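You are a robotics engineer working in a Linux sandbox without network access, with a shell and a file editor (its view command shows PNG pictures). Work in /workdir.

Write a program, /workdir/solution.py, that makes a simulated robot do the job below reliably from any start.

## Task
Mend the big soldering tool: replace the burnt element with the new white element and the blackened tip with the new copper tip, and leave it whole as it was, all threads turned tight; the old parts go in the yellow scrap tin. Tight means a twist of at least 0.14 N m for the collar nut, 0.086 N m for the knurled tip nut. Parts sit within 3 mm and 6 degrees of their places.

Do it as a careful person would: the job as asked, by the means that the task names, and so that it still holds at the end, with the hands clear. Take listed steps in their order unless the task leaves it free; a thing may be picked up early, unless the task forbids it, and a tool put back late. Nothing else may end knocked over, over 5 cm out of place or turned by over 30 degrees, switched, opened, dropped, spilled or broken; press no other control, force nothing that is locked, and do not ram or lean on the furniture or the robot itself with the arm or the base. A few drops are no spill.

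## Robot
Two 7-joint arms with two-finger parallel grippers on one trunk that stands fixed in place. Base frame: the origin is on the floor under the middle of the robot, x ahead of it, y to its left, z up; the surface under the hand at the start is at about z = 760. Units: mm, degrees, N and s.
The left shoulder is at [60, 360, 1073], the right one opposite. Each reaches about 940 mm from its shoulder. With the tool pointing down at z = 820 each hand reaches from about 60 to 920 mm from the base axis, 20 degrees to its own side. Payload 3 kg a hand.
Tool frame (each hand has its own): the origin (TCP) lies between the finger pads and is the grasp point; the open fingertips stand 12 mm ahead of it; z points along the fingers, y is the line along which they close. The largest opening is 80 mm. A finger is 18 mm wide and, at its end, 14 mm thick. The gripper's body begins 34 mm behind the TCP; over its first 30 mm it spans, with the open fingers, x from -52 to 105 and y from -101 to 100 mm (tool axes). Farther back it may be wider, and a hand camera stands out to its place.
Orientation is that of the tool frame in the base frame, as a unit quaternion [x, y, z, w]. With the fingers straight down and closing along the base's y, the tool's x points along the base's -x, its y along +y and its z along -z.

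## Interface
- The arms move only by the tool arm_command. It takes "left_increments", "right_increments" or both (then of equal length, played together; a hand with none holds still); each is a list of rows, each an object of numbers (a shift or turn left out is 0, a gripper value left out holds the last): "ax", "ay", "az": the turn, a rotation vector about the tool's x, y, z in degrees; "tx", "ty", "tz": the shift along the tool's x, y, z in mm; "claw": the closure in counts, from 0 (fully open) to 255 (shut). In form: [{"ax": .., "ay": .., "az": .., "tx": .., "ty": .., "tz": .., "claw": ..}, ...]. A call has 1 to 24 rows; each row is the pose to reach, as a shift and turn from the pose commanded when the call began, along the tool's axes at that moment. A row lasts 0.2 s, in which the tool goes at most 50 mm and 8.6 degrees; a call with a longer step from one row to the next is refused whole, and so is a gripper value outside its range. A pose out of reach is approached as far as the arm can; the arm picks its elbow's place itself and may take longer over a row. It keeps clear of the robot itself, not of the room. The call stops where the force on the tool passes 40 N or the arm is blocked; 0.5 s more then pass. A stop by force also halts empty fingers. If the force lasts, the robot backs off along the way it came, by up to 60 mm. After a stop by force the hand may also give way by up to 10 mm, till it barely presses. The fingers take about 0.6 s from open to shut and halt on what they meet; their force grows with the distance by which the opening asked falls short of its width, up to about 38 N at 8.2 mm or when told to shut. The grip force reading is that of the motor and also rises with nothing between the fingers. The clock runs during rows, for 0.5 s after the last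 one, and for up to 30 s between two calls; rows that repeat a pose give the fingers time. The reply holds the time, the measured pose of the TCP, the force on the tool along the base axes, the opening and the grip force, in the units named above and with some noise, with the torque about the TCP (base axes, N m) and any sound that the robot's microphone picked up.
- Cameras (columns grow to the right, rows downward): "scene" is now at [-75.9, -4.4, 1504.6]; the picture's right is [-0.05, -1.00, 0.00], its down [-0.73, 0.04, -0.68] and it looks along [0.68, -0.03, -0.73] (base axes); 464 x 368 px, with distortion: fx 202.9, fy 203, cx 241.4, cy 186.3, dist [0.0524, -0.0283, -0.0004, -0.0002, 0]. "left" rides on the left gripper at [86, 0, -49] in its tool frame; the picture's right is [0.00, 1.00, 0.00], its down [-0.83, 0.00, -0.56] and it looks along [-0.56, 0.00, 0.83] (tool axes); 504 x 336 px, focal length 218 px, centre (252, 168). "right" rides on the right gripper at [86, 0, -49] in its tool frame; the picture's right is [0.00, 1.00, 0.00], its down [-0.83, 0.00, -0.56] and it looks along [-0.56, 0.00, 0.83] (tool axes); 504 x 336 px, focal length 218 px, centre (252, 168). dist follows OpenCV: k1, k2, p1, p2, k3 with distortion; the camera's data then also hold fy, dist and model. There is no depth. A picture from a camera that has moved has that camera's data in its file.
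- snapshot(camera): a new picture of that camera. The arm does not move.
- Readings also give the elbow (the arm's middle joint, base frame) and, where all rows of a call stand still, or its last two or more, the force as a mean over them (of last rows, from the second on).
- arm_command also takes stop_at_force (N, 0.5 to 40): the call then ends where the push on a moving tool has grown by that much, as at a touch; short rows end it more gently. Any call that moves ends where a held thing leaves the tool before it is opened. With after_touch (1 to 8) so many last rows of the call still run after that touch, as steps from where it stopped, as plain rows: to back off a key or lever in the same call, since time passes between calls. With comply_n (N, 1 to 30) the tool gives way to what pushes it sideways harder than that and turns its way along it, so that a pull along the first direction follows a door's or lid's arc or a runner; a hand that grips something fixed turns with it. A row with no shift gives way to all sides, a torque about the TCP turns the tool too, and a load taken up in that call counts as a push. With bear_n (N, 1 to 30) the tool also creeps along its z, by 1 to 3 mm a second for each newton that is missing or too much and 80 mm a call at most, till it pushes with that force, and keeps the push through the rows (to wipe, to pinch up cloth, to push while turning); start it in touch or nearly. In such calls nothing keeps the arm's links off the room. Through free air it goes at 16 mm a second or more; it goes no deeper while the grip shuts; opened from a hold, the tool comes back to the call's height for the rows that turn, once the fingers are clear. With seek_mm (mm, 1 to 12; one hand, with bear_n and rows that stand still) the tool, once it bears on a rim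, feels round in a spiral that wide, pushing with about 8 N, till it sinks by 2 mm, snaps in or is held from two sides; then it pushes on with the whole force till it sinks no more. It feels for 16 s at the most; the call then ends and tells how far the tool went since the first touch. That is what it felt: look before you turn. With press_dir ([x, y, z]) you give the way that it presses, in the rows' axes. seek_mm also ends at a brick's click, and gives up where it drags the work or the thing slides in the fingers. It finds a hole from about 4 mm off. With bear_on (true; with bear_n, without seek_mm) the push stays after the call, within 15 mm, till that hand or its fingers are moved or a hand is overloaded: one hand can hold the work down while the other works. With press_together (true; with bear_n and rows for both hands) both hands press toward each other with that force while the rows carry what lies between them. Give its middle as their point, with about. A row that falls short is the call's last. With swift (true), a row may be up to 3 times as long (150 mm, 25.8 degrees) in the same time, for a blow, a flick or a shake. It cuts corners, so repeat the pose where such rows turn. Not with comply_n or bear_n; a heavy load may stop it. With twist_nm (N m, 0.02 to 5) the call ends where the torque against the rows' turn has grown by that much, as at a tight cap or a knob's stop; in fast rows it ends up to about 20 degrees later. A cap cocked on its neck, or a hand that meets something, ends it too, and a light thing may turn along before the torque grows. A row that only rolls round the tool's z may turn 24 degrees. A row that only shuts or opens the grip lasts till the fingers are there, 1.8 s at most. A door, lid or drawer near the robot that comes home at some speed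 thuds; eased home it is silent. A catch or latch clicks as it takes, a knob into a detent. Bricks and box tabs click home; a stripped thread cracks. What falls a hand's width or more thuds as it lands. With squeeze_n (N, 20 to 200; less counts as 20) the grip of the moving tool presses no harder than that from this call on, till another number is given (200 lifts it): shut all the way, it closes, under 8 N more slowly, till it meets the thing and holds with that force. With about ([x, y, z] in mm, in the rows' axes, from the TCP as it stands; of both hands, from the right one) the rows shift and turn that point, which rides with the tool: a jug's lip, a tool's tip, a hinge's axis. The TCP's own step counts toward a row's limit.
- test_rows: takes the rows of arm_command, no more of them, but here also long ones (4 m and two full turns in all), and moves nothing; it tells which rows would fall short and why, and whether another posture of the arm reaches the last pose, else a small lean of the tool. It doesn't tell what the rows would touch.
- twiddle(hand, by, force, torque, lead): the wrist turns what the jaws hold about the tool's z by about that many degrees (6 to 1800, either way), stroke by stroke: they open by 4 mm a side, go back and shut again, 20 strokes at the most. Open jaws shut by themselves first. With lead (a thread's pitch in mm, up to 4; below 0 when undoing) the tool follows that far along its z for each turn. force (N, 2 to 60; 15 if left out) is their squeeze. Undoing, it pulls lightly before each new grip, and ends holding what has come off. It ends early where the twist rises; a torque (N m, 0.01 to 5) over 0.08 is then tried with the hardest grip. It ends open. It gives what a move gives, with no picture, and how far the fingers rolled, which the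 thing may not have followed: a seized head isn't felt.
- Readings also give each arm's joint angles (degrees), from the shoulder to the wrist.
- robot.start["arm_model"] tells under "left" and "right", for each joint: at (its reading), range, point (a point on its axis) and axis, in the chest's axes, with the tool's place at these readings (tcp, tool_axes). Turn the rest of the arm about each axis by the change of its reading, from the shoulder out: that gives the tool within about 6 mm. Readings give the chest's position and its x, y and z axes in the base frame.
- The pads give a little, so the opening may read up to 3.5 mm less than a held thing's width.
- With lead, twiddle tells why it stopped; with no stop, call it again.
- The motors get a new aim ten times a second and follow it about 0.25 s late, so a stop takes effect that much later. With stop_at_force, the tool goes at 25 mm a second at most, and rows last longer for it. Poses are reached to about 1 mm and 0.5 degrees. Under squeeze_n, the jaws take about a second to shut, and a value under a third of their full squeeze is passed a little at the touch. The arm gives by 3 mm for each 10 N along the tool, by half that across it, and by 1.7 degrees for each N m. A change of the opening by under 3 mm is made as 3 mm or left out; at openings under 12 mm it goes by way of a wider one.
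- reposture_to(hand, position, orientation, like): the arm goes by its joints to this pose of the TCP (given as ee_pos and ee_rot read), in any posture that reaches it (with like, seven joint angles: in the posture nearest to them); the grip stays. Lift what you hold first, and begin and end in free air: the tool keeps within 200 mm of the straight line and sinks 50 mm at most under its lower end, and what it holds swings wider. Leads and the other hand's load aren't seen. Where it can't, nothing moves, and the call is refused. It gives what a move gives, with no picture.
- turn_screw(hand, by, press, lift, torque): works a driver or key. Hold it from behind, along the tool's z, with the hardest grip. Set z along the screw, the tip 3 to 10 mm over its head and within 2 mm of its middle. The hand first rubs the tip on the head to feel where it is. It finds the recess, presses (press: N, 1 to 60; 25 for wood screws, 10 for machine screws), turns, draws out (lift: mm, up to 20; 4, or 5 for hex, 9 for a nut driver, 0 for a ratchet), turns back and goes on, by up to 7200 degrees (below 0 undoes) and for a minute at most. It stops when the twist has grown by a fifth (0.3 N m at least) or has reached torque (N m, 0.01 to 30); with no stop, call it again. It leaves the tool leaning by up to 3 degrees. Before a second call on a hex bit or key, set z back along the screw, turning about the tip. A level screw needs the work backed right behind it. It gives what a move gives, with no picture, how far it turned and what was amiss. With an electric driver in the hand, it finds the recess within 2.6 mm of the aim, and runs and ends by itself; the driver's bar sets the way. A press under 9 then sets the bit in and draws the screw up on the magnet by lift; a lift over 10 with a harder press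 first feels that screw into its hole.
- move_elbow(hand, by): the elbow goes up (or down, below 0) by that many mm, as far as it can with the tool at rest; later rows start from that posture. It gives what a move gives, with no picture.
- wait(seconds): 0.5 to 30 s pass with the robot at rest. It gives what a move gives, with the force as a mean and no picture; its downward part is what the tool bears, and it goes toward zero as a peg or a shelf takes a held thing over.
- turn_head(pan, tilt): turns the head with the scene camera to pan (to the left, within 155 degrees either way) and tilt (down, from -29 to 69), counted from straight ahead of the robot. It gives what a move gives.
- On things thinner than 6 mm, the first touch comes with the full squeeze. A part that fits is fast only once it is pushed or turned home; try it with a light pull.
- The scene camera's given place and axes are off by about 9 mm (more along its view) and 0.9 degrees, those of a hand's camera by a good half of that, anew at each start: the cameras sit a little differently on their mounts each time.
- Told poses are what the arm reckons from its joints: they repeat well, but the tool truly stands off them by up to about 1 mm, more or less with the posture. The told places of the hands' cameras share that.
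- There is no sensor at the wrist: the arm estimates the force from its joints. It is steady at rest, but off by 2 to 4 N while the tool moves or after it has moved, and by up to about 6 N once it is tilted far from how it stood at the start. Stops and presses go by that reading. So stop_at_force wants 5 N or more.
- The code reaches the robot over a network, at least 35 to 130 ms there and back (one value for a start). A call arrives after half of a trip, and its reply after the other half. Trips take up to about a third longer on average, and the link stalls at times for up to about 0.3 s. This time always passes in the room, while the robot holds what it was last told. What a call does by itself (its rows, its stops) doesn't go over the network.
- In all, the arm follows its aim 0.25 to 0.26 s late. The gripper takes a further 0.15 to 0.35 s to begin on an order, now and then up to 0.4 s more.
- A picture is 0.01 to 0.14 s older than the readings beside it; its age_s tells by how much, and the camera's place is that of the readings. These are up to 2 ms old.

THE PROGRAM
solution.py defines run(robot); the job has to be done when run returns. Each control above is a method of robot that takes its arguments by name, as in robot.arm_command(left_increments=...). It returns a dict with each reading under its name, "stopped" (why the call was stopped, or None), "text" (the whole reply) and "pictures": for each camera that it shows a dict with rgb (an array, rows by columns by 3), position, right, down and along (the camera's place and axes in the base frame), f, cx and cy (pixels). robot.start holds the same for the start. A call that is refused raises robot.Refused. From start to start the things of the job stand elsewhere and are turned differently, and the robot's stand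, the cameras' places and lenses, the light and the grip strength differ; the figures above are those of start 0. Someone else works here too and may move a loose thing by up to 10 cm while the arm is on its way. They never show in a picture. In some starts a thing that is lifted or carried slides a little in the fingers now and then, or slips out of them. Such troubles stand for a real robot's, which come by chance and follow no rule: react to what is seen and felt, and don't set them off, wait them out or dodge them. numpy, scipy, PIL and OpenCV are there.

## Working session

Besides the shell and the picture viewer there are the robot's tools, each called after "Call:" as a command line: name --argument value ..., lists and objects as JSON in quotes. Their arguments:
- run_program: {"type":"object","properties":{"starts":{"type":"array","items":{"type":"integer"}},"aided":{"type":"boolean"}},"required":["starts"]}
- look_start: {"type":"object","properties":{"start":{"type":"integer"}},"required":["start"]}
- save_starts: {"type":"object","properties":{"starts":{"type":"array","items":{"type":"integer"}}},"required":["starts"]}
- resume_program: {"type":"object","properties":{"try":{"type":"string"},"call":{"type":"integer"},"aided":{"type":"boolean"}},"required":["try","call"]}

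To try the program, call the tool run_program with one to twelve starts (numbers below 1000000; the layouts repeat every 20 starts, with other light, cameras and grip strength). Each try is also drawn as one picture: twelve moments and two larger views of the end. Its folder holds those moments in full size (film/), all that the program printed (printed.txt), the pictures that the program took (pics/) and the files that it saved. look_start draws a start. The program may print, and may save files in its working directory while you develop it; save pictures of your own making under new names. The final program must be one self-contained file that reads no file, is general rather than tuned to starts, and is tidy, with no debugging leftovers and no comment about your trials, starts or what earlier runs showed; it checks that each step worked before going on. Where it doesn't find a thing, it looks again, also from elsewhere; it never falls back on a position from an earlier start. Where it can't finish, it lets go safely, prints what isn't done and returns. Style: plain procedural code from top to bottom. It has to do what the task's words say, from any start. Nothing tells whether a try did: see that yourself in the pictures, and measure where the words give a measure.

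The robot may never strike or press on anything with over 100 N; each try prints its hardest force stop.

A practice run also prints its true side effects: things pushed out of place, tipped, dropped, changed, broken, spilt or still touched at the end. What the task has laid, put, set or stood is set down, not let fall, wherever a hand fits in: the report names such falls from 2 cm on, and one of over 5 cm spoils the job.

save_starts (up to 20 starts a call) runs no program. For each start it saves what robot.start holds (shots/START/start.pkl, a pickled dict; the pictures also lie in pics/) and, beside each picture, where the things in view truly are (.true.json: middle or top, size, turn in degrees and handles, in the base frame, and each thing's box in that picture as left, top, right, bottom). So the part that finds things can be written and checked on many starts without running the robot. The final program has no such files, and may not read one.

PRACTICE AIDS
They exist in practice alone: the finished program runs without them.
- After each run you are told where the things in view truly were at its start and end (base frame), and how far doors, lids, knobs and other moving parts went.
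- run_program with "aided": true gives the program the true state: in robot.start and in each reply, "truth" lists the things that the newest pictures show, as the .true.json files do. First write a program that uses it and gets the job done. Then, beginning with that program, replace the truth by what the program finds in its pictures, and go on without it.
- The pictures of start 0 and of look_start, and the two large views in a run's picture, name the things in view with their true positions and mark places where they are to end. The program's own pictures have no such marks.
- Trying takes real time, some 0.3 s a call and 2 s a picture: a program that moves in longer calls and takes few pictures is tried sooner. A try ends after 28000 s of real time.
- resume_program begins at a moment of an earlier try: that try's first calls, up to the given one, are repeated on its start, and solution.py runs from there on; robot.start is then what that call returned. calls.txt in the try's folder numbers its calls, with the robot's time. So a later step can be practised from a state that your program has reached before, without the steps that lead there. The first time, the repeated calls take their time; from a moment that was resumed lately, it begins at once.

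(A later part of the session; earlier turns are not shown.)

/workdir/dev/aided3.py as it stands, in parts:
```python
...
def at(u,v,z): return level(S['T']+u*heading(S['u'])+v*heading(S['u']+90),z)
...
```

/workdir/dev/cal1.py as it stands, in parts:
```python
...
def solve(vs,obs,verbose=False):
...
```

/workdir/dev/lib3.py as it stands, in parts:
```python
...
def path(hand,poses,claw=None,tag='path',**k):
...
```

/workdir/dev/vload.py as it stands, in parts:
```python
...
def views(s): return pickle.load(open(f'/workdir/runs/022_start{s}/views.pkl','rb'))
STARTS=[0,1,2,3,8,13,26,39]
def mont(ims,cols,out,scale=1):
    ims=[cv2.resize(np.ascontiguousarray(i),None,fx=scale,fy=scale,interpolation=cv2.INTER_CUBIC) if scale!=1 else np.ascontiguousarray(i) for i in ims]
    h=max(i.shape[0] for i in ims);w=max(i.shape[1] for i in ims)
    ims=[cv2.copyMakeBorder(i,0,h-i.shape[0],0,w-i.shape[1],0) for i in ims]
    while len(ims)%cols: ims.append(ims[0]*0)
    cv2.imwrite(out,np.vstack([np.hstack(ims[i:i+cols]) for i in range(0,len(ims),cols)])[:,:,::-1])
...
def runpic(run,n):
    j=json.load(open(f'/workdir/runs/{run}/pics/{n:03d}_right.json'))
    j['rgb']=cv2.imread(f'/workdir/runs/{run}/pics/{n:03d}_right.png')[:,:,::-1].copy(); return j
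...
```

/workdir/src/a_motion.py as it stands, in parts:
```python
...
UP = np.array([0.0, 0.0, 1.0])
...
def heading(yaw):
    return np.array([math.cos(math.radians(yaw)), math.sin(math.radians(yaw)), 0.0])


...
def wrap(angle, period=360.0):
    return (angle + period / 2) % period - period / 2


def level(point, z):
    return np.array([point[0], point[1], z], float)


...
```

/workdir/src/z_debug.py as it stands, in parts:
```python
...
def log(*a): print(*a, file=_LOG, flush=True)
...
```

View /workdir/pics/a.png

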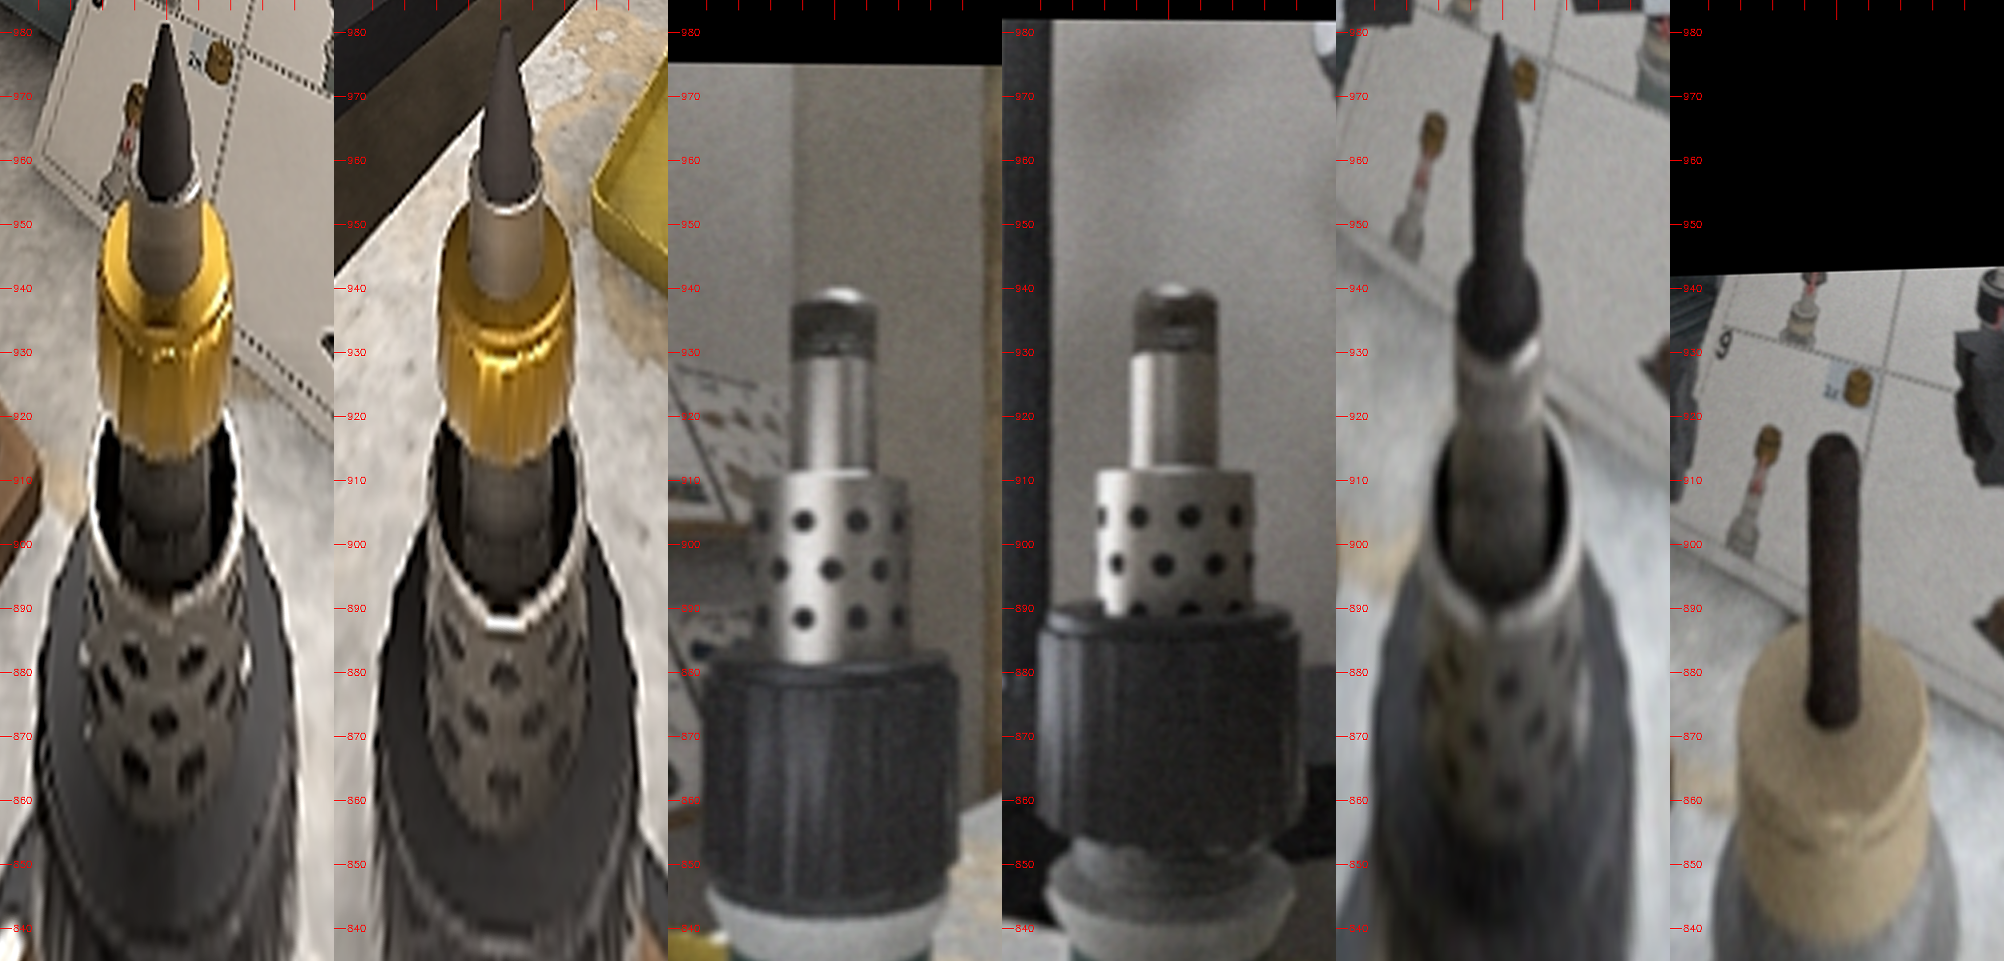

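```bash
cd /workdir/dev && python3 -c "
from vload import *
ims=[]
for n,(x,y) in ((113,(252,82)),(133,(252,70)),(452,(252,70)),(261,(252,110)),(277,(252,82)),(315,(252,90)),(137,(252,170)),(463,(252,130)),(311,(262,135)),(345,(252,160)),(328,(252,140)),(293,(252,100))):
    im=runpic('021_start0',n)['rgb'][::-1,::-1]; h=75 
    c=im[max(0,y-h):y+h,x-42:x+42]; c=(255*(c/255.)**.7).astype(np.uint8); ims.append(c)
mont(ims,6,'/workdir/pics/a.png',3.9)
"
```

```text
(no output)
```

View /workdir/pics/a.png

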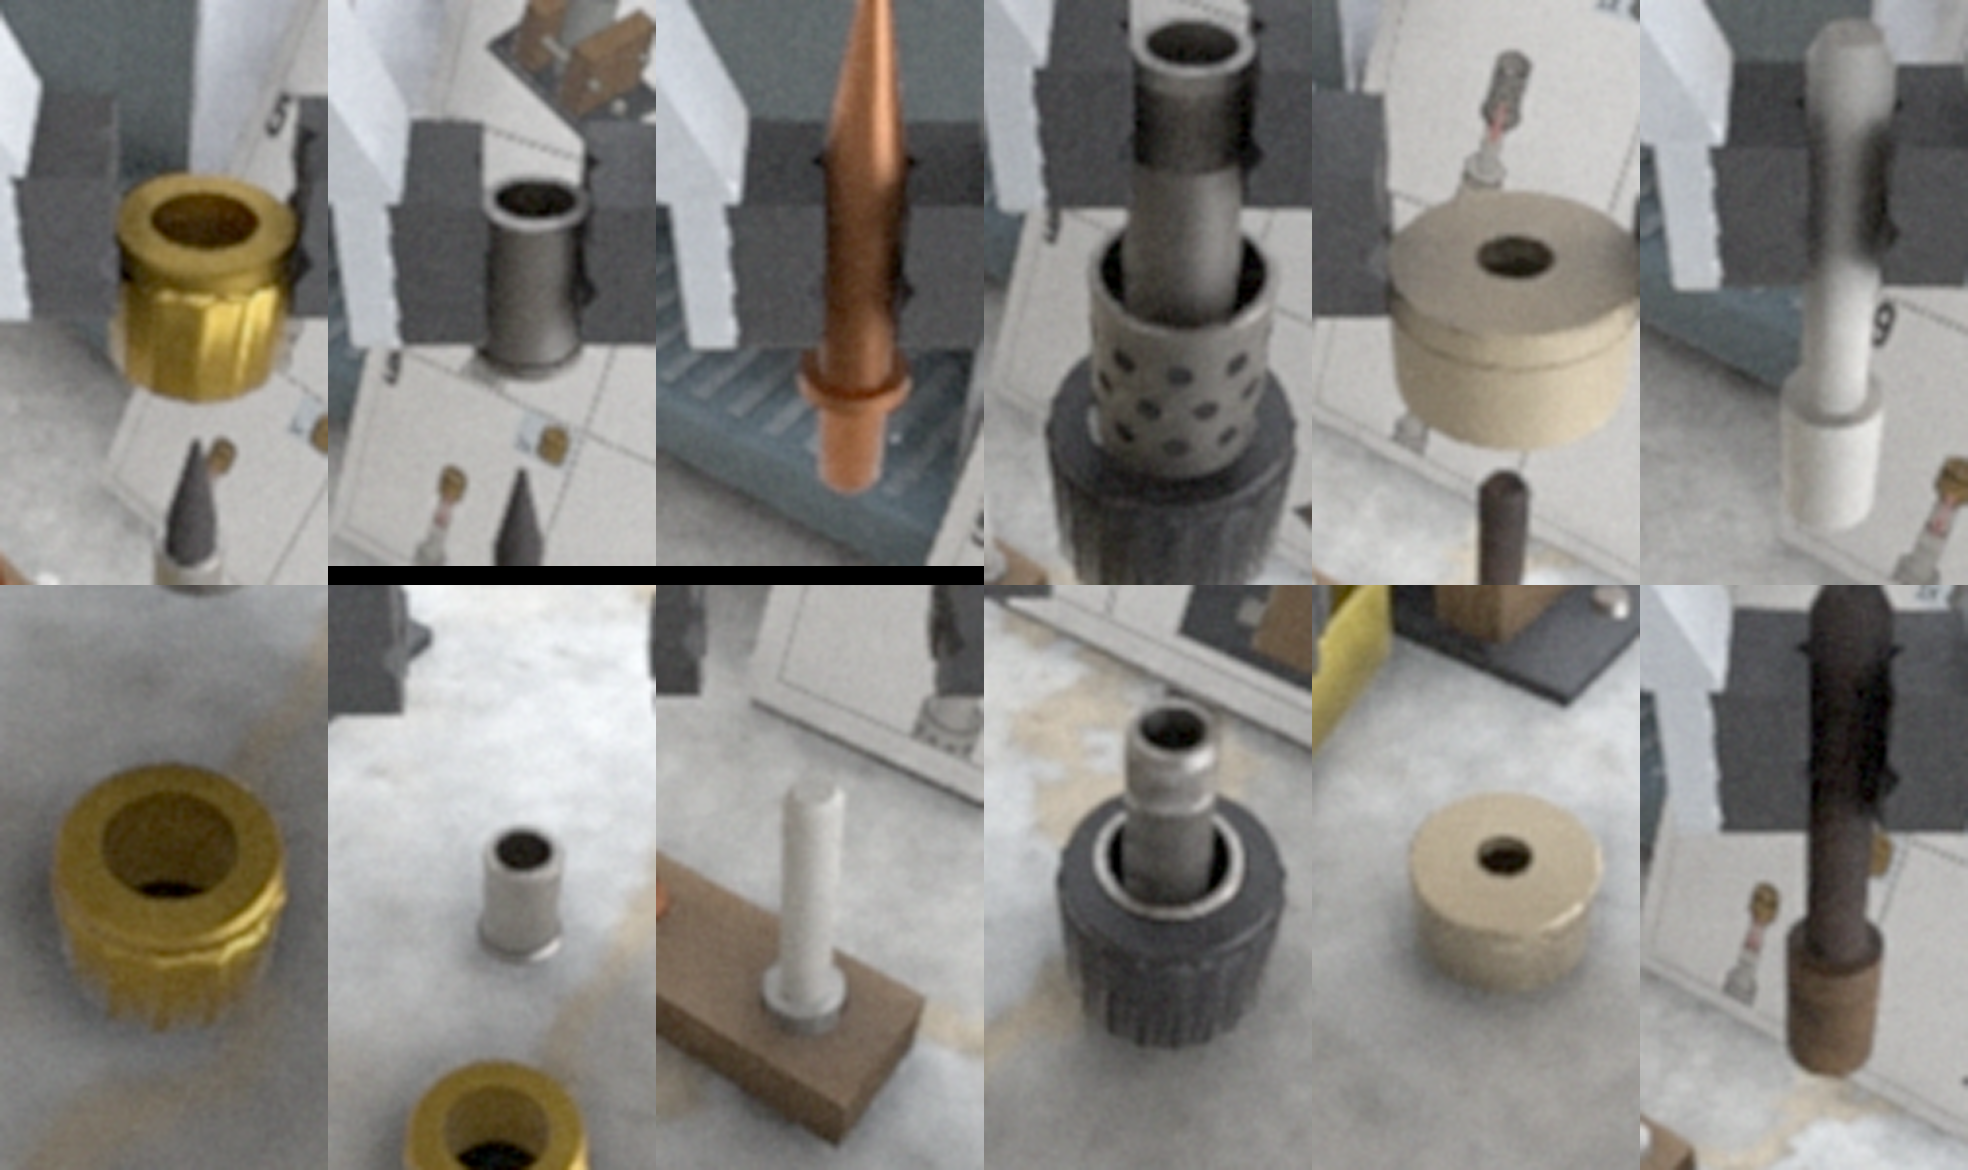

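```bash
cd /workdir && cat > src/b_vision.py <<'E'


# ---------------------------------------------------------------- seeing

# Outlines as (radius, height): from the foot, over the top, to the rim of the bore.
SHAPES = {
    "tip nut": [(10.2, 0), (10.2, 13.5), (9.8, 14), (9.8, 17), (6.1, 17)],
    "sleeve": [(6.8, 0), (6.8, 1.2), (5.6, 1.2), (5.6, 18), (4.3, 18)],
    "tip": [(4, 0), (4, 16), (6.8, 16), (6.8, 18), (4.1, 18), (4.1, 38), (0.5, 58)],
    "barrel": [(20, 0), (20, 31), (12.3, 32), (12.3, 34), (6.8, 34), (6.8, 62), (5, 62)],
    "spacer": [(14, 0), (14, 16), (4.5, 16)],
    "element": [(7, 0), (7, 20), (4.2, 20), (4.2, 66)],
    "tool": [(20, 0), (20, 31), (12.3, 32), (12.3, 59), (6.8, 59), (6.8, 77), (10.2, 77), (10.2, 90.5), (9.8, 94),
             (5.6, 94), (5.6, 107), (4.1, 107), (4.1, 109), (0.5, 129)],
}


def placed(view, mount):
    """The camera's place and axes, corrected for how it sits on its mount."""
    told = Rotation.from_matrix([view["right"], view["down"], view["along"]]).as_matrix()
    return np.array(view["position"]) + mount[:3] @ told, Rotation.from_rotvec(mount[3:], degrees=True).as_matrix() @ told


def prepared(picture, mount):
    view = dict(picture)
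    view["eye"], view["axes"] = placed(view, mount)
    shade = cv2.GaussianBlur(np.log(view["rgb"].astype(np.float32) + 40), (0, 0), 0.7)
    view["slope"] = [np.gradient(shade, axis=axis) for axis in (1, 0)]
    return view


def project(view, points):
    local = (points - view["eye"]) @ view["axes"].T
    flat = local[..., :2] / np.maximum(local[..., 2:], 1.0)
    if "dist" in view:
        square = np.minimum((flat ** 2).sum(-1, keepdims=True), 3.0)
        flat = flat * (1 + view["dist"][0] * square + view["dist"][1] * square ** 2)
    return (flat * view["f"] + [view["cx"] - 0.5, view["cy"] - 0.5]).astype(np.float32)


def sample(image, pixels, outside=0.0):
    return cv2.remap(image, pixels, None, cv2.INTER_LINEAR, borderValue=(outside,) * 4)


def outline(shape, foot, axis, eye):
    """Points and tangents of the edges that a turned part shows to an eye."""
    shape = np.array(shape, float)
    rise = (eye - foot) @ axis
    front = eye - foot - rise * axis
    reach = np.linalg.norm(front)
    frame = np.array([front / reach, np.cross(axis, front / reach), axis])
    points, tangents = [], []
    for radius, height in shape[shape[:, 0] > 2]:
        angle = np.linspace(0, 2 * np.pi, int(16 + 2 * radius), endpoint=False)
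        points.append(np.c_[radius * np.cos(angle), radius * np.sin(angle), np.full(len(angle), height)])
        tangents.append(np.c_[-np.sin(angle), np.cos(angle), 0 * angle])
    for (r0, h0), (r1, h1) in zip(shape, shape[1:]):
        if h1 - h0 > 3:
            slant = (r1 - r0) / (h1 - h0)
            cosine = np.clip((r0 + slant * (rise - h0)) / reach, -1, 1)
            for sine in np.array([1, -1]) * math.sqrt(1 - cosine ** 2):
                way = np.array([slant * cosine, slant * sine, 1.0])
                steps = np.arange(0.7, h1 - h0, 1.4)[:, None]
                points.append([r0 * cosine, r0 * sine, h0] + steps * way)
                tangents.append(way + 0 * steps)
    points, tangents = np.vstack(points), np.vstack(tangents)
    sight = [reach, 0, rise] - points
    ray = points[:, None] + np.arange(0.7, 110, 0.7)[:, None] * (sight / np.linalg.norm(sight, axis=1)[:, None])[:, None]
    girth = np.interp(ray[..., 2], shape[:, 1] + 1e-6 * np.arange(len(shape)), shape[:, 0], left=0, right=0)
    seen = ~(np.hypot(ray[..., 0], ray[..., 1]) < girth - 0.25).any(1)
    return foot + points[seen] @ frame, tangents[seen] @ frame


def edge_match(view, edges, shifts):
    """For each shift of the edges, how well the picture shows them: 0 not at all, 1 throughout."""
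    points, tangents = edges
    along = project(view, points + tangents) - project(view, points)
    along /= np.linalg.norm(along, axis=1)[:, None] + 1e-9
    pixels = project(view, points + shifts[:, None])
    dx, dy = (sample(slope, pixels) for slope in view["slope"])
    across = np.linalg.norm(dx * along[:, 1:] - dy * along[:, :1], axis=2)
    lengthwise = np.linalg.norm(dx * along[:, :1] + dy * along[:, 1:], axis=2)
    return ((across - lengthwise) / (across + lengthwise + 0.1)).mean(1)


def grid(reach, step):
    steps = np.arange(-round(reach / step), round(reach / step) + 1) * step
    return np.array([(x, y, 0.0) for x in steps for y in steps])


def locate(views, shape, foot, reach=6.0, height_slack=1.0, axis=UP):
    """The foot of a part within reach of a guess, and how well it matches."""
    cells = grid(reach - 15, 30.0) if reach > 20 else np.zeros((1, 3))
    shifts = grid(16.5, 1.5) if reach > 20 else grid(reach, 0.8)
    found = []
    for cell in foot + cells:
        match = np.mean([edge_match(view, outline(shape, cell, axis, view["eye"]), shifts) for view in views], 0)
        found.append((match.max(), cell + shifts[match.argmax()]))
    results = []
    for _, start in sorted(found, key=lambda entry: -entry[0])[:3]:
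        edges = [outline(shape, start, axis, view["eye"]) for view in views]
        shift = np.zeros(3)
        for step in (1.0, 0.7, 0.5, 0.3, 0.2, 0.1):
            trials = shift + step * (np.indices((5, 5, 5)).reshape(3, -1).T - 2)
            match = np.mean([edge_match(view, edge, trials) for view, edge in zip(views, edges)], 0)
            best = (match - 0.004 * (trials[:, 2] / height_slack) ** 2).argmax()
            shift = trials[best]
        results.append((start + shift, float(match[best])))
    return max(results, key=lambda result: result[1])


def feature_tracks(views):
    """Rows of (track, view, column, row) for the spots that several pictures share."""
    spots = []
    for view in views:
        grey = cv2.cvtColor(view["rgb"], cv2.COLOR_RGB2GRAY)
        above_fingers = np.zeros_like(grey)
        above_fingers[:int(0.7 * len(grey))] = 255
        finder = cv2.SIFT_create(1200, contrastThreshold=0.02, enable_precise_upscale=True)
        keys, looks = finder.detectAndCompute(grey, above_fingers)
        pixels = np.array([key.pt for key in keys])
        spots.append((pixels, np.sqrt(looks / looks.sum(1, keepdims=True)), *sight_lines(view, pixels, np.zeros(6))))
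    tracks, owner = [], {}
    for i, j in zip(*np.triu_indices(len(views), 1)):
        (_, looks_i, eye_i, rays_i), (_, looks_j, eye_j, rays_j) = spots[i], spots[j]
        normal = np.cross(eye_j - eye_i, rays_i)
        off_plane = np.abs(normal @ rays_j.T) / np.linalg.norm(normal, axis=1)[:, None]
        likeness = looks_i @ looks_j.T * (off_plane < 0.08)
        partner = likeness.argmax(1)
        second, first = np.sqrt(np.maximum(2 - 2 * np.partition(likeness, -2, axis=1)[:, -2:], 0)).T
        mutual = likeness.argmax(0)[partner] == np.arange(len(partner))
        for a in np.flatnonzero(mutual & (first < 0.75 * second) & (first < 0.4)):
            track = owner.get((i, a)) or owner.get((j, partner[a]))
            if track is None:
                track = {}
                tracks.append(track)
            track.setdefault(i, a)
            track.setdefault(j, partner[a])
            owner[i, a] = owner[j, partner[a]] = track
    return np.array([(n, i, *spots[i][0][a]) for n, track in enumerate(tracks) for i, a in track.items()])


def sight_lines(view, pixels, mount):
    eye, axes = placed(view, mount)
    rays = np.c_[(pixels + 0.5 - [view["cx"], view["cy"]]) / view["f"], np.ones(len(pixels))] @ axes
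    return eye, rays / np.linalg.norm(rays, axis=1)[:, None]


def triangulate(views, tracks, mount):
    """Each row's point in the room, its distance from the eye and its error in pixels."""
    number = tracks[:, 0].astype(int)
    eyes, rays = np.zeros((2, len(tracks), 3))
    for i, view in enumerate(views):
        rows = tracks[:, 1] == i
        eyes[rows], rays[rows] = sight_lines(view, tracks[rows, 2:], mount)
    across = np.eye(3) - rays[:, :, None] * rays[:, None, :]
    matrix, target = np.zeros((number.max() + 1, 3, 3)) + 1e-9 * np.eye(3), np.zeros((number.max() + 1, 3, 1))
    np.add.at(matrix, number, across)
    np.add.at(target, number, across @ eyes[:, :, None])
    points = np.linalg.solve(matrix, target)[number, :, 0]
    distance = np.linalg.norm(points - eyes, axis=1)
    return points, distance, ((points - eyes) / distance[:, None] - rays) * views[0]["f"]


def calibrate(views):
    """The hand camera's offset on its mount (mm, degrees) and the points that it was found from."""
    tracks, mount = feature_tracks(views), np.zeros(6)
    usual = np.array([5, 5, 8, 0.5, 0.5, 0.5])
    for gate in (8.0, 2.5, 1.2):
        _, distance, error = triangulate(views, tracks, mount)
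        wrong = (np.linalg.norm(error, axis=1) > gate) | (distance < 110) | (distance > 900)
        good = tracks[~np.isin(tracks[:, 0], tracks[wrong, 0])]
        mount = optimize.least_squares(lambda m: np.r_[triangulate(views, good, m)[2].ravel(), 0.3 * m / usual],
                                       mount, loss="soft_l1", f_scale=gate / 5, x_scale=usual).x
    return mount, np.unique(triangulate(views, good, mount)[0], axis=0)
E
cat > dev/lib.py <<'E'
import sys,re,os,time
sys.path.insert(0,'/workdir/dev')
from vload import views as calviews,STARTS,mont,runpic,pickle,glob,json
for _f in sorted(glob.glob('/workdir/src/[a-c]_*.py')): exec(open(_f).read())
np.set_printoptions(precision=2,suppress=True,linewidth=200)
def runviews(run):
    "hand pictures of an aided run with the truth at that time"
    T={};out=[];pend=None
    for l in open(f'/workdir/runs/{run}/log.txt'):
        if l.startswith('      T '):
            for m in re.finditer(r'(\S+):(-?\d+),(-?\d+),(-?\d+)-(-?\d+)/(-?\d+)/(-?\d+)',l): T[m[1]]=tuple(map(int,m.groups()[1:]))
            if pend is not None: pend['truth']=dict(T)
            pend=None
        elif ' snap right' in l: pend=dict(truth=dict(T),last=last); out.append(pend)
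        elif re.match(r'\d+ \S+ p ',l): last=l.strip(); pend=None
    ns=sorted(int(os.path.basename(f)[:3]) for f in glob.glob(f'/workdir/runs/{run}/pics/*_right.png'))[1:]
    return [dict(runpic(run,n),n=n,**o) for n,o in zip(ns,out)]
def draw(view,shape,foot,axis=UP,k=5,half=45,col=(255,0,0)):
    pts,_=outline(shape,foot,axis,view['eye']); q=project(view,pts); c=np.round((q.min(0)+q.max(0))/2).astype(int)
    im=cv2.copyMakeBorder(view['rgb'],200,200,200,200,0)[c[1]+200-half:c[1]+200+half,c[0]+200-half:c[0]+200+half]
    im=cv2.resize(im,None,fx=k,fy=k,interpolation=cv2.INTER_CUBIC)
    for p in q: cv2.circle(im,tuple(np.round((p-c+half+.5)*k-.5).astype(int).tolist()),1,col,-1)
    return im[::-1,::-1].copy()
E
cd dev && cat > t1.py <<'E'
from lib import *
M={}
for s in STARTS:
    d=calviews(s); V=d['views']; t=time.time()
    m,X=calibrate([V[i] for i in (0,2,4,6,8,10,11,13,15)]); M[s]=m
    W=[prepared(v,m) for v in V]; t1=time.time()
    g=d['T']+[25,-30,851]
    f,sc=locate([W[i] for i in (0,2,4,6,8)],SHAPES['tool'],g,60); t2=time.time()
    f2,sc2=locate(W[16:19],SHAPES['tool'],f,3)
    print(s,m,'wide',f-d['T'],'%.2f'%sc,'fine',f2-d['T'],'%.2f'%sc2,'%.1f %.1f %.1f'%(t1-t,t2-t1,time.time()-t2))
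    for n,nm,idx in (('element','white element',[20,21,22]),('tip','copper tip',[20,21,22])):
        x=d['truth'][nm]; p=np.r_[x['centre'][:2],x['foot_top_z'][0]]
        sh=[(r,max(h,18 if n=='element' else 16)) for r,h in SHAPES[n]][1:]
        f,sc=locate([W[i] for i in idx],sh,p+[2,2,0]); print('    ',n,f-p,'%.2f'%sc)
for s in (4,5,7,10,11):
    V=runviews(f'021_start{s}'); m,X=calibrate(V[:14]+[v for v in V if ' t-30' in v['last'] or ' t45' in v['last']]); M[s]=m; print(s,m,len(X))
pickle.dump(M,open('mounts.pkl','wb'))
E
python3 t1.py
```

```text
0 [ 4.75 -3.67 -0.81  0.53  0.39  0.32] wide [ -0.7   0.4 849.8] 0.32 fine [ -0.6   0.2 849.6] 0.34 1.5 4.9 0.1
     element [-0.8  0.5  1.3] 0.30
     tip [-0.4  1.1  0.3] 0.38
1 [ 1.   -0.91  4.08  0.16 -0.04  0.52] wide [ -0.4   0.5 850.4] 0.38 fine [ -0.4   0.6 850.4] 0.35 1.6 4.5 0.2
     element [ 0.1 -0.2  1.7] 0.32
     tip [-0.1  0.3  0.5] 0.43
2 [ 3.73  2.31 -4.92  0.73  0.61  0.63] wide [  0.3   0.5 849.8] 0.38 fine [  0.1   0.5 849.5] 0.38 1.5 4.5 0.2
     element [0.6 0.6 0.8] 0.34
     tip [0.1 0.5 0.1] 0.43
3 [ 6.15  0.92 16.91 -0.34 -0.12  0.15] wide [  1.4  -0.4 849.8] 0.36 fine [  1.5  -0.1 849.9] 0.35 1.4 4.5 0.2
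     element [1.7 0.1 1.4] 0.35
     tip [0.9 0.6 0.4] 0.42
8 [-3.08  0.16  9.49 -0.26 -0.16  0.08] wide [  0.4   0.9 850.6] 0.37 fine [  0.7   0.7 850.8] 0.36 1.5 4.5 0.1
     element [0.9 1.  1.8] 0.38
     tip [0.5 0.9 0.4] 0.49
13 [-0.87 -0.73  8.38  0.17 -0.45  0.12] wide [ -0.4  -0.7 849.9] 0.38 fine [ -0.6  -0.6 849.5] 0.36 1.2 4.5 0.1
     element [ 0.  -1.3  1. ] 0.31
     tip [ 0.1 -0.6  0.1] 0.42
26 [-1.81  1.71 -2.27 -0.21 -0.29 -0.1 ] wide [  0.3   0.6 849.7] 0.37 fine [  0.1   0.6 849.4] 0.35 1.4 4.0 0.1
     element [0.4 0.  0.9] 0.32
     tip [ 0.4  0.5 -0.1] 0.43
39 [-0.24 -1.27 -0.53  0.47  0.05  0.62] wide [ -0.2  -0.6 850.6] 0.39 fine [ -0.1  -0.2 850.8] 0.37 1.0 3.9 0.1
     element [ 0.4 -0.8  2.2] 0.35
     tip [ 0.5 -0.3  0.8] 0.47
4 [-5.1   2.71 -6.16  0.41 -0.22 -0.15] 2044
5 [-0.2  -5.54 -3.54 -0.02 -0.03  0.03] 1591
7 [-4.06 -4.9   3.46  0.23 -0.67 -0.1 ] 1137
10 [ 2.82  4.02 -8.14 -0.32 -0.08  0.54] 1012
11 [-1.13 -2.99  2.35 -0.07 -0.27 -0.22] 1314<string>:127: RuntimeWarning: invalid value encountered in divide
```

```bash
cd /workdir/dev && cat > t2.py <<'E'
from lib import *
M=pickle.load(open('mounts.pkl','rb'))
NM={'tip nut':'knurled_tip_nut','sleeve':'tip_sleeve','tip':'copper_tip','barrel':'steel_barrel','spacer':'ceramic_spacer','element':'white_element'}
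data=[]
for s in (0,1,3,4,5,7,10,11):
    V=runviews(f'021_start{s}')
    for v in V:
        w=prepared(v,M[s]); m=re.search(r'^\d+ (\S+) p ([-\d.]+),([-\d.]+),([-\d.]+).* w ([\d.]+) g ([-\d.]+)',v['last']); tcp=np.array(list(map(float,m.groups()[1:4])))
        for n,nm in NM.items():
            if nm not in v['truth']: continue
            t=v['truth'][nm]; p=np.array([t[0],t[1],t[2]],float)
            if np.hypot(*(p-tcp)[:2])>4: continue
            if m[1].startswith('grab') and t[2]<765: data.append((n,'stand',s,v['n'],w,p,tcp))
            if m[1].startswith('lift') and float(m[5])>3: data.append((n,'held',s,v['n'],w,p,tcp))
pickle.dump([(a,b,c,d,{k:x for k,x in w.items() if k not in('slope','truth')},p,t) for a,b,c,d,w,p,t in data],open('parts.pkl','wb'))
ims=[]
for n in NM:
  for kind in ('stand','held'):
    k=0
    for a,b,s,num,w,p,tcp in data:
        if a!=n or b!=kind: continue
        sh=SHAPES[n]
        if kind=='stand' and n in('tip','element'): sh=[(r,max(h,18 if n=='element' else 16)) for r,h in sh][1:]
        if kind=='held' and n=='barrel': sh=[(20,-25),(20,6),(12.3,7),(12.3,34)]+sh[4:]
        f,sc=locate([w],sh,p,3)
        print(n,kind,s,f-p,'%.2f'%sc,end=' | ')
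        if k==1: ims.append(draw(w,sh,f,half=45 if kind=='stand' else 75,k=330/2/(45 if kind=='stand' else 75)))
        k+=1
    print()
mont(ims,6,'/workdir/pics/a.png')
E
python3 t2.py 2>&1 | sed 's/  */ /g'
```

```text
tip nut stand 4 [ 1.8 -1. 0. ] 0.47 | tip nut stand 5 [ 0.6 -1.1 0.9] 0.50 | tip nut stand 10 [-1.9 -0.3 0.8] 0.41 | tip nut stand 11 [ 2.2 -0.3 0.1] 0.41 | 
tip nut held 0 [ 0.6 0.7 -0.2] 0.39 | tip nut held 0 [ 1.2 0.6 -1. ] 0.42 | tip nut held 1 [ 0.6 0.2 -0.4] 0.40 | tip nut held 3 [ 1.7 0.2 -0.3] 0.42 | tip nut held 4 [ 3.2 -1.8 -0.1] 0.38 | tip nut held 4 [ 2.3 -2. -0.3] 0.40 | tip nut held 5 [ 2.8 -0.6 0.6] 0.42 | tip nut held 5 [ 2.6 -0.8 0.2] 0.45 | tip nut held 7 [2.8 2.1 1.5] 0.43 | tip nut held 10 [ 0.7 0.8 -0.8] 0.40 | tip nut held 10 [-0.3 -0.2 0.3] 0.43 | tip nut held 11 [ 3.2 0.7 -0.5] 0.41 | tip nut held 11 [ 3. 0.1 -0.2] 0.42 | 
sleeve stand 0 [-1.1 0.4 0. ] 0.40 | sleeve stand 4 [ 2. -1.2 0. ] 0.41 | sleeve stand 5 [ 2.5 -0.8 0. ] 0.45 | sleeve stand 10 [-1.6 0.7 0.8] 0.40 | sleeve stand 11 [ 3. 0.3 -0.6] 0.38 | 
sleeve held 0 [ 0.1 1. -0.4] 0.23 | sleeve held 0 [0. 1.1 0.2] 0.40 | sleeve held 0 [-0.7 0.4 -0.3] 0.41 | sleeve held 1 [ 1.2 0.7 -0.9] 0.29 | sleeve held 1 [ 2. 0. -0.6] 0.43 | sleeve held 3 [ 1.5 0.3 -0.3] 0.32 | sleeve held 3 [ 2.3 -0.2 -0.4] 0.40 | sleeve held 4 [ 1.8 -1.4 -0.3] 0.33 | sleeve held 4 [ 3. -1.6 -0.3] 0.44 | sleeve held 4 [ 2.1 -1.8 0.4] 0.41 | sleeve held 5 [ 1.4 -0.7 -0.4] 0.34 | sleeve held 5 [ 1. -0.7 0.6] 0.46 | sleeve held 5 [ 0.7 -0.8 1.1] 0.47 | sleeve held 7 [2.9 2.2 0.2] 0.30 | sleeve held 7 [3.8 2.4 1. ] 0.43 | sleeve held 10 [-0.1 0. -0.7] 0.36 | sleeve held 10 [-0.3 -0.1 -0.2] 0.36 | sleeve held 10 [-0.4 0.7 0.1] 0.35 | sleeve held 11 [ 2.2 0.3 -0.6] 0.24 | sleeve held 11 [1.6 0.1 0.3] 0.41 |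 sleeve held 11 [2.7 0.7 0. ] 0.42 | 
tip stand 0 [-0.5 1.3 0.4] 0.36 | tip stand 4 [ 2.7 -2.3 -0.3] 0.41 | tip stand 5 [ 0.5 -0.9 0.8] 0.33 | tip stand 10 [-1.5 1. 0.2] 0.43 | tip stand 11 [0.9 0.2 0.3] 0.36 | 
tip held 0 [ 1. 0.2 -1.5] 0.34 | tip held 4 [ 3.2 -1.6 -1. ] 0.36 | tip held 5 [ 2.5 -1.8 0.3] 0.32 | tip held 10 [0.4 0.5 0. ] 0.32 | tip held 11 [ 2.7 0. -0.7] 0.29 | 
barrel stand 0 [-0.7 0.8 0. ] 0.41 | barrel stand 4 [ 1.4 -1.9 -0.2] 0.49 | barrel stand 5 [ 0.6 -0.9 0.6] 0.45 | barrel stand 10 [-0.8 0.4 -0.3] 0.46 | barrel stand 11 [ 0.8 0.7 -0.1] 0.41 | 
barrel held 0 [-1.8 0.5 -0.5] 0.29 | barrel held 0 [-1.6 1. -0.1] 0.29 | barrel held 0 [-1.6 1.1 -0.4] 0.28 | barrel held 0 [0. 0.3 0.1] 0.39 | barrel held 0 [0.3 0.3 0.5] 0.39 | barrel held 1 [-1.7 0.5 -0.9] 0.29 | barrel held 1 [-2.4 0.7 -0.1] 0.31 | barrel held 1 [-2.1 0.8 -0.4] 0.32 | barrel held 1 [ 3.3 0. -0.7] 0.37 | barrel held 1 [ 3.2 0. -0.6] 0.37 | barrel held 3 [ 0. 0.1 -0.2] 0.31 | barrel held 3 [0.6 0.1 0. ] 0.31 | barrel held 3 [ 0.3 0.3 -0.8] 0.33 | barrel held 4 [ 0.7 -2.4 -0.1] 0.31 | barrel held 4 [ 0.6 -2.1 0.4] 0.36 | barrel held 4 [ 0.5 -2.5 0.6] 0.39 | barrel held 4 [ 2.3 -2.5 -0.1] 0.40 | barrel held 4 [ 0.9 -1.6 0.5] 0.37 | barrel held 5 [ 0.6 -1.2 0. ] 0.34 | barrel held 5 [-0.3 -1.6 0. ] 0.32 | barrel held 5 [ 1.8 -1.6 -0.6] 0.33 | barrel held 5 [ 2.1 -1. 0.9] 0.41 | barrel held 5 [ 2. -0.8 0.7] 0.40 | barrel held 7 [0.1 1.8 0.1] 0.34 | barrel held 7 [0.5 2.1 0.8] 0.39 | barrel held 7 [ 0.6 2.1 -0.1] 0.41 | barrel held 7 [1.8 2.3 2.9] 0.38 | barrel held 10 [-2.5 -0.2 0.4] 0.28 | barrel held 10 [-2.4 0.1 0.2] 0.34 | barrel held 10 [-1.9 0.4 0.3] 0.35 | barrel held 10 [ 0.3 0. -0.1] 0.41 | barrel held 10 [-0.6 0.5 0. ] 0.37 | barrel held 11 [-0.9 0.9 -0.2] 0.28 | barrel held 11 [ 3.2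 0.1 -0.3] 0.32 | barrel held 11 [ 2.7 0.7 -1.2] 0.33 | barrel held 11 [0.6 1. 1.2] 0.40 | barrel held 11 [1.8 0.5 0.6] 0.35 | 
spacer stand 0 [-1.4 0.9 1.2] 0.37 | spacer stand 4 [-0.1 -1.4 2. ] 0.43 | spacer stand 5 [ 0.1 -1. 1.9] 0.44 | spacer stand 10 [-2. 1. 0.9] 0.38 | spacer stand 11 [0.9 0.8 0.9] 0.40 | 
spacer held 0 [-1. 1.3 0.1] 0.21 | spacer held 0 [-1.2 0.8 0.9] 0.44 | spacer held 0 [-1.7 1. 1.3] 0.45 | spacer held 4 [ 1.7 -2. 0.3] 0.27 | spacer held 4 [ 0.7 -1.8 1.3] 0.53 | spacer held 4 [ 2. -1.9 0.7] 0.48 | spacer held 5 [ 1.4 -1. 0. ] 0.27 | spacer held 5 [-0.1 -0.6 1.7] 0.51 | spacer held 5 [-0.5 -0.8 1.4] 0.52 | spacer held 7 [1.1 1.9 0.8] 0.30 | spacer held 7 [1. 2. 2.] 0.50 | spacer held 10 [-1.5 0.5 0.4] 0.27 | spacer held 10 [-1.4 0.8 0.4] 0.48 | spacer held 10 [-2. 1. 0.9] 0.50 | spacer held 11 [0.3 0.3 0.3] 0.26 | spacer held 11 [1.6 0.2 0.9] 0.46 | spacer held 11 [1.7 0.6 0.5] 0.43 | 
element stand 0 [ 0.2 0.7 -0.2] 0.25 | element stand 4 [ 1.8 -1.7 0.5] 0.31 | element stand 5 [ 3.3 -1.4 0.3] 0.30 | element stand 10 [0.4 0.3 0.5] 0.29 | element stand 11 [ 2.6 -0.1 0.6] 0.33 | 
element held 0 [0.7 0.2 0.2] 0.23 | element held 4 [ 3.2 -2.5 0.7] 0.26 | element held 5 [ 4.7 -1.6 0. ] 0.18 | element held 10 [ 0.9 0.2 -0.1] 0.18 | element held 11 [ 3.7 -0.4 0.5] 0.19 | 
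```

View /workdir/pics/a.png

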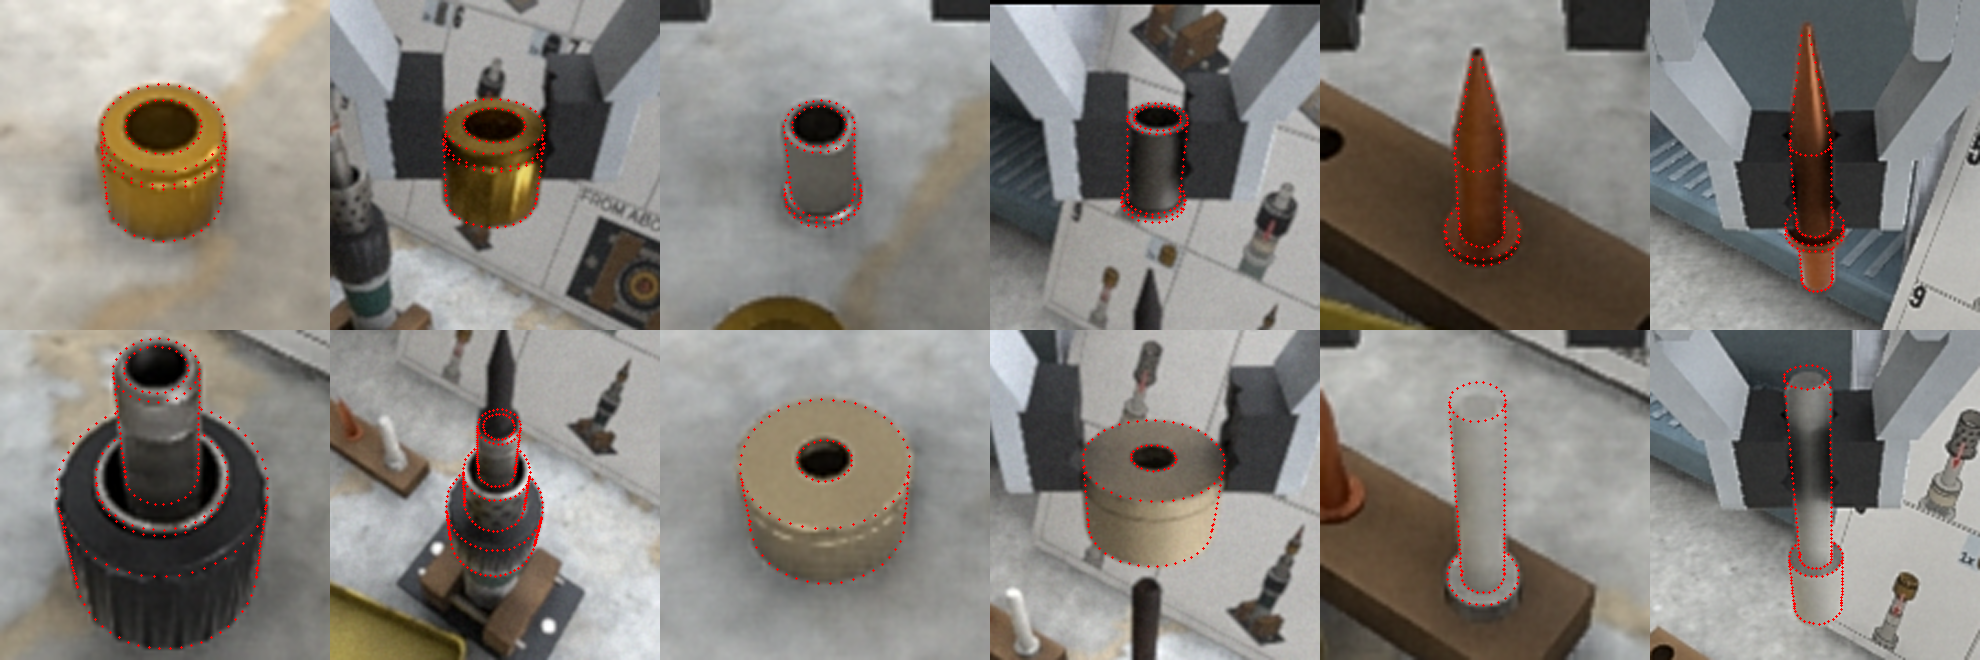

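```bash
cd /workdir && cat > src/c_find.py <<'E'


def yellowness(view):
    red, green, blue = np.moveaxis(np.log(view["rgb"].astype(np.float32) + 12), 2, 0)
    return np.minimum(red, green) - blue


def spot_tool(view, table):
    """Where on the bench a dark column with a brass nut stands on light ground, and how clearly."""
    feet = grid(600, 6.0) + [600, 0, table]
    feet = feet.reshape(201, 201, 3)
    side = np.cross(UP, feet - view["eye"])
    side /= np.linalg.norm(side, axis=2, keepdims=True)
    light = cv2.GaussianBlur(np.log(view["rgb"].astype(np.float32).mean(2) + 12), (0, 0), 0.7)
    yellow = cv2.GaussianBlur(yellowness(view), (0, 0), 0.7)

    def at(image, aside, height):
        return sample(image, project(view, feet + aside * side + height * UP), np.nan)

    brass = at(yellow, 0, 177) - np.maximum.reduce([at(yellow, -22, 177), at(yellow, 22, 177), at(yellow, 0, 120)])
    collar = (at(light, -34, 110) + at(light, 34, 110)) / 2 - np.maximum(at(light, -8, 110), at(light, 8, 110))
    stand = np.maximum(at(light, -75, 0), at(light, 75, 0)) - np.maximum(at(light, -22, 10), at(light, 22, 10))
    clarity = np.nan_to_num(np.minimum.reduce([2 * brass, collar, stand]), nan=-1.0)
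    return feet.reshape(-1, 3)[clarity.argmax()], float(clarity.max())


def spot_tin(views, around, reach=260.0):
    """The middle and heading of the yellow tin, and how well it matches."""
    step = 2.0
    side = 2 * round(reach / step) + 1
    places = (grid(reach, step) + around + TIN_SIZE[2] * UP).reshape(side, side, 3)
    votes = np.zeros((side, side), np.float32)
    for view in views:
        yellow = np.clip((yellowness(view) - 0.55) * 6, -1, 1)
        yellow[int(0.72 * len(yellow)):] = 0
        votes += sample(yellow, project(view, places)) / len(views)
    offsets = grid(86, step).reshape(87, 87, 3)
    best = (-1.0, None, None)
    for yaw in range(0, 180, 4):
        beyond = np.maximum(np.abs(offsets @ heading(yaw)) - TIN_SIZE[0] / 2,
                            np.abs(offsets @ heading(yaw + 90)) - TIN_SIZE[1] / 2)
        inside, margin = beyond < 0, (beyond > 0) & (beyond < 14)
        match = cv2.filter2D(votes, -1, inside / inside.sum() - 0.5 * margin / margin.sum(),
                             borderType=cv2.BORDER_CONSTANT) / 1.5
        if match.max() > best[0]:
            best = (float(match.max()), places.reshape(-1, 3)[match.argmax()], yaw)
    return level(best[1], around[2]), best[2], best[0]
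E
sed -i 's/^SHAPES = {/TIN_SIZE = (120.0, 75.0, 22.0)\nSHAPES = {/' src/b_vision.py
cd dev && cat > t3.py <<'E'
from lib import *
for s in range(20):
    d=pickle.load(open(f'/workdir/shots/{s}/start.pkl','rb')); t={x['name']:x for x in json.load(open(f'/workdir/shots/{s}/pics/000_scene.true.json'))['things']}
    v=prepared(d['pictures']['scene'],np.zeros(6)); f,c=spot_tool(v,760)
    # runner-up
    q=project(v,f+[0,0,177]).astype(int); v2=dict(v,rgb=v['rgb'].copy()); v2['rgb'][q[1]-6:q[1]+7,q[0]-6:q[0]+7]=128
    print(s,(f-t['collar nut']['centre'])[:2],'%.2f next %.2f'%(c,spot_tool(v2,760)[1]),end=' | ' if s%2==0 else '\n')
M=pickle.load(open('mounts.pkl','rb'))
for s in STARTS:
    d=calviews(s); W=[prepared(v,M[s]) for v in d['views']]; x=d['truth']['yellow scrap tin']
    o=[]
    for idx in ([0,2,4,6,8,10,11,13,15],[15],[16],[4]):
        t=time.time(); p,y,m=spot_tin([W[i] for i in idx],d['T']+[0,0,760]); o.append('%s %d %.2f'%(np.round((p-x['centre'])[:2]),wrap(y-x['yaw'],180),m))
    v=W[15]; q=project(v,np.array([x['centre']])).astype(int)[0]; Y=yellowness(v)
    print(s,*o,'Y tin %.2f, 90%% %.2f med %.2f'%(Y[q[1]-3:q[1]+4,q[0]-3:q[0]+4].mean(),np.percentile(Y,90),np.median(Y)),'%.2fs'%(time.time()-t),sep=' | ')
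E
python3 t3.py
```

```text
0 [ -2. -21.] 0.86 next 0.22 | 1 [ 3. -1.] 0.85 next 0.17
2 [-36.  -4.] 1.10 next 0.25 | 3 [-18.   3.] 1.01 next 0.27
4 [-13.  -2.] 1.03 next 0.35 | 5 [-8. -7.] 0.88 next 0.18
6 [ 9. -1.] 1.03 next 0.29 | 7 [-14.  -8.] 0.90 next 0.15
8 [-12.  -6.] 1.08 next 0.22 | 9 [-27. -13.] 1.00 next 0.25
10 [-26.  -7.] 0.88 next 0.16 | 11 [4. 3.] 0.84 next 0.20
12 [-18.   2.] 0.82 next 0.23 | 13 [-8.  5.] 0.93 next 0.13
14 [-38.  11.] 0.99 next 0.13 | 15 [-26.  11.] 0.95 next 0.23
16 [-20.  -1.] 0.94 next 0.19 | 17 [-2.  5.] 1.04 next 0.14
18 [-14.  -1.] 0.88 next 0.16 | 19 [-8. -7.] 0.83 next 0.16
0 | [0. 0.] -2 0.29 | [0. 2.] 2 0.33 | [-2.  0.] -2 0.30 | [-2. -2.] -2 0.64 | Y tin 0.57, 90% 0.13 med 0.02 | 0.18s
1 | [-2. -2.] -1 0.32 | [ 0. -2.] -1 0.30 | [-2. -2.] -1 0.50 | [ 0. -4.] -1 0.51 | Y tin 0.55, 90% 0.09 med -0.02 | 0.18s
2 | [ 1. -5.] 0 0.60 | [-1. -3.] 0 0.75 | [-1. -7.] 0 0.83 | [-1. -7.] 0 0.83 | Y tin 0.74, 90% 0.23 med 0.10 | 0.18s
3 | [ 1. -3.] -1 0.49 | [-1. -1.] -1 0.62 | [-1. -3.] -1 0.77 | [-1. -5.] -1 0.76 | Y tin 0.65, 90% 0.18 med 0.07 | 0.17s
8 | [ 1. -8.] 3 0.55 | [ 1. -8.] 3 0.64 | [ -1. -10.] -1 0.77 | [ -1. -10.] -1 0.77 | Y tin 0.69, 90% 0.19 med 0.07 | 0.18s
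13 | [-1. -4.] -1 0.43 | [-3. -2.] -1 0.57 | [-3. -4.] -1 0.73 | [-1. -4.] 3 0.55 | Y tin 0.63, 90% 0.14 med 0.02 | 0.18s
26 | [ 0. -3.] 2 0.42 | [-2. -1.] 2 0.44 | [-2. -3.] 2 0.59 | [-2. -5.] 2 0.54 | Y tin 0.58, 90% 0.20 med 0.09 | 0.16s
39 | [-1. -1.] -1 0.47 | [-1. -1.] -1 0.62 | [-3. -3.] -1 0.72 | [ 1. -1.] 3 0.62 | Y tin 0.66, 90% 0.16 med 0.05 | 0.18s
```

```bash
cd /workdir && grep -l test_rows runs/*/solution.py dev/*.py | head; grep -h -i "test_rows" runs/*/calls.txt | head -3; grep -h '^     |' runs/02[01]*/log.txt | sed 's/[-0-9.]\+/N/g' | cut -c1-260 | sort | uniq -c | sort -rn | head -40; grep -h TINPLAN runs/021*/log.txt | tr '\n' ' '
```

```text
     81      | stopped in row N (right hand): the force on the tool changed by as much as was asked; the commanded pose now lies on the row's line, as far along as the tool got
     14      | heard: pop
      7      | the right tool went since the first touch: [N, N, N]
      6      | heard: snap
      5      | stopped in row N (right hand): the torque grew by the amount asked; the commanded pose is now the measured one
      5      | stopped in row N (right hand): it sank and bears again, or is held from two sides; the commanded pose is now the measured one
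      3      | stopped in row N (right hand): the held thing left the tool; the commanded pose is now the measured one
      2      | stopped in row N (right hand): the force on the tool passed its limit at N N (the readings are from after the stop); the commanded pose is now the measured one
      2      | right hand out of reach, approached as far as the arm can: row N (row N: the arm is stretched; short by N mm and N degrees)
   TINPLAN 58.0 18.135497824123284    TINPLAN 58.0 21.777232528703685    TINPLAN 163.0 29.02997057361827    TINPLAN -4.0 9.244863631737928    TINPLAN 146.0 20.891226288817016    TINPLAN 137.0 34.36299387519167    TINPLAN 147.0 29.959987051520578    TINPLAN 55.0 39.596158033018135    TINPLAN 151.0 29.933968527091622    TINPLAN 151.0 30.6231880677015    TINPLAN 156.0 10.876914474061891    TINPLAN 156.0 20.316937475340183    TINPLAN 55.0 40.45290016342048    TINPLAN 45.0 49.0 
```

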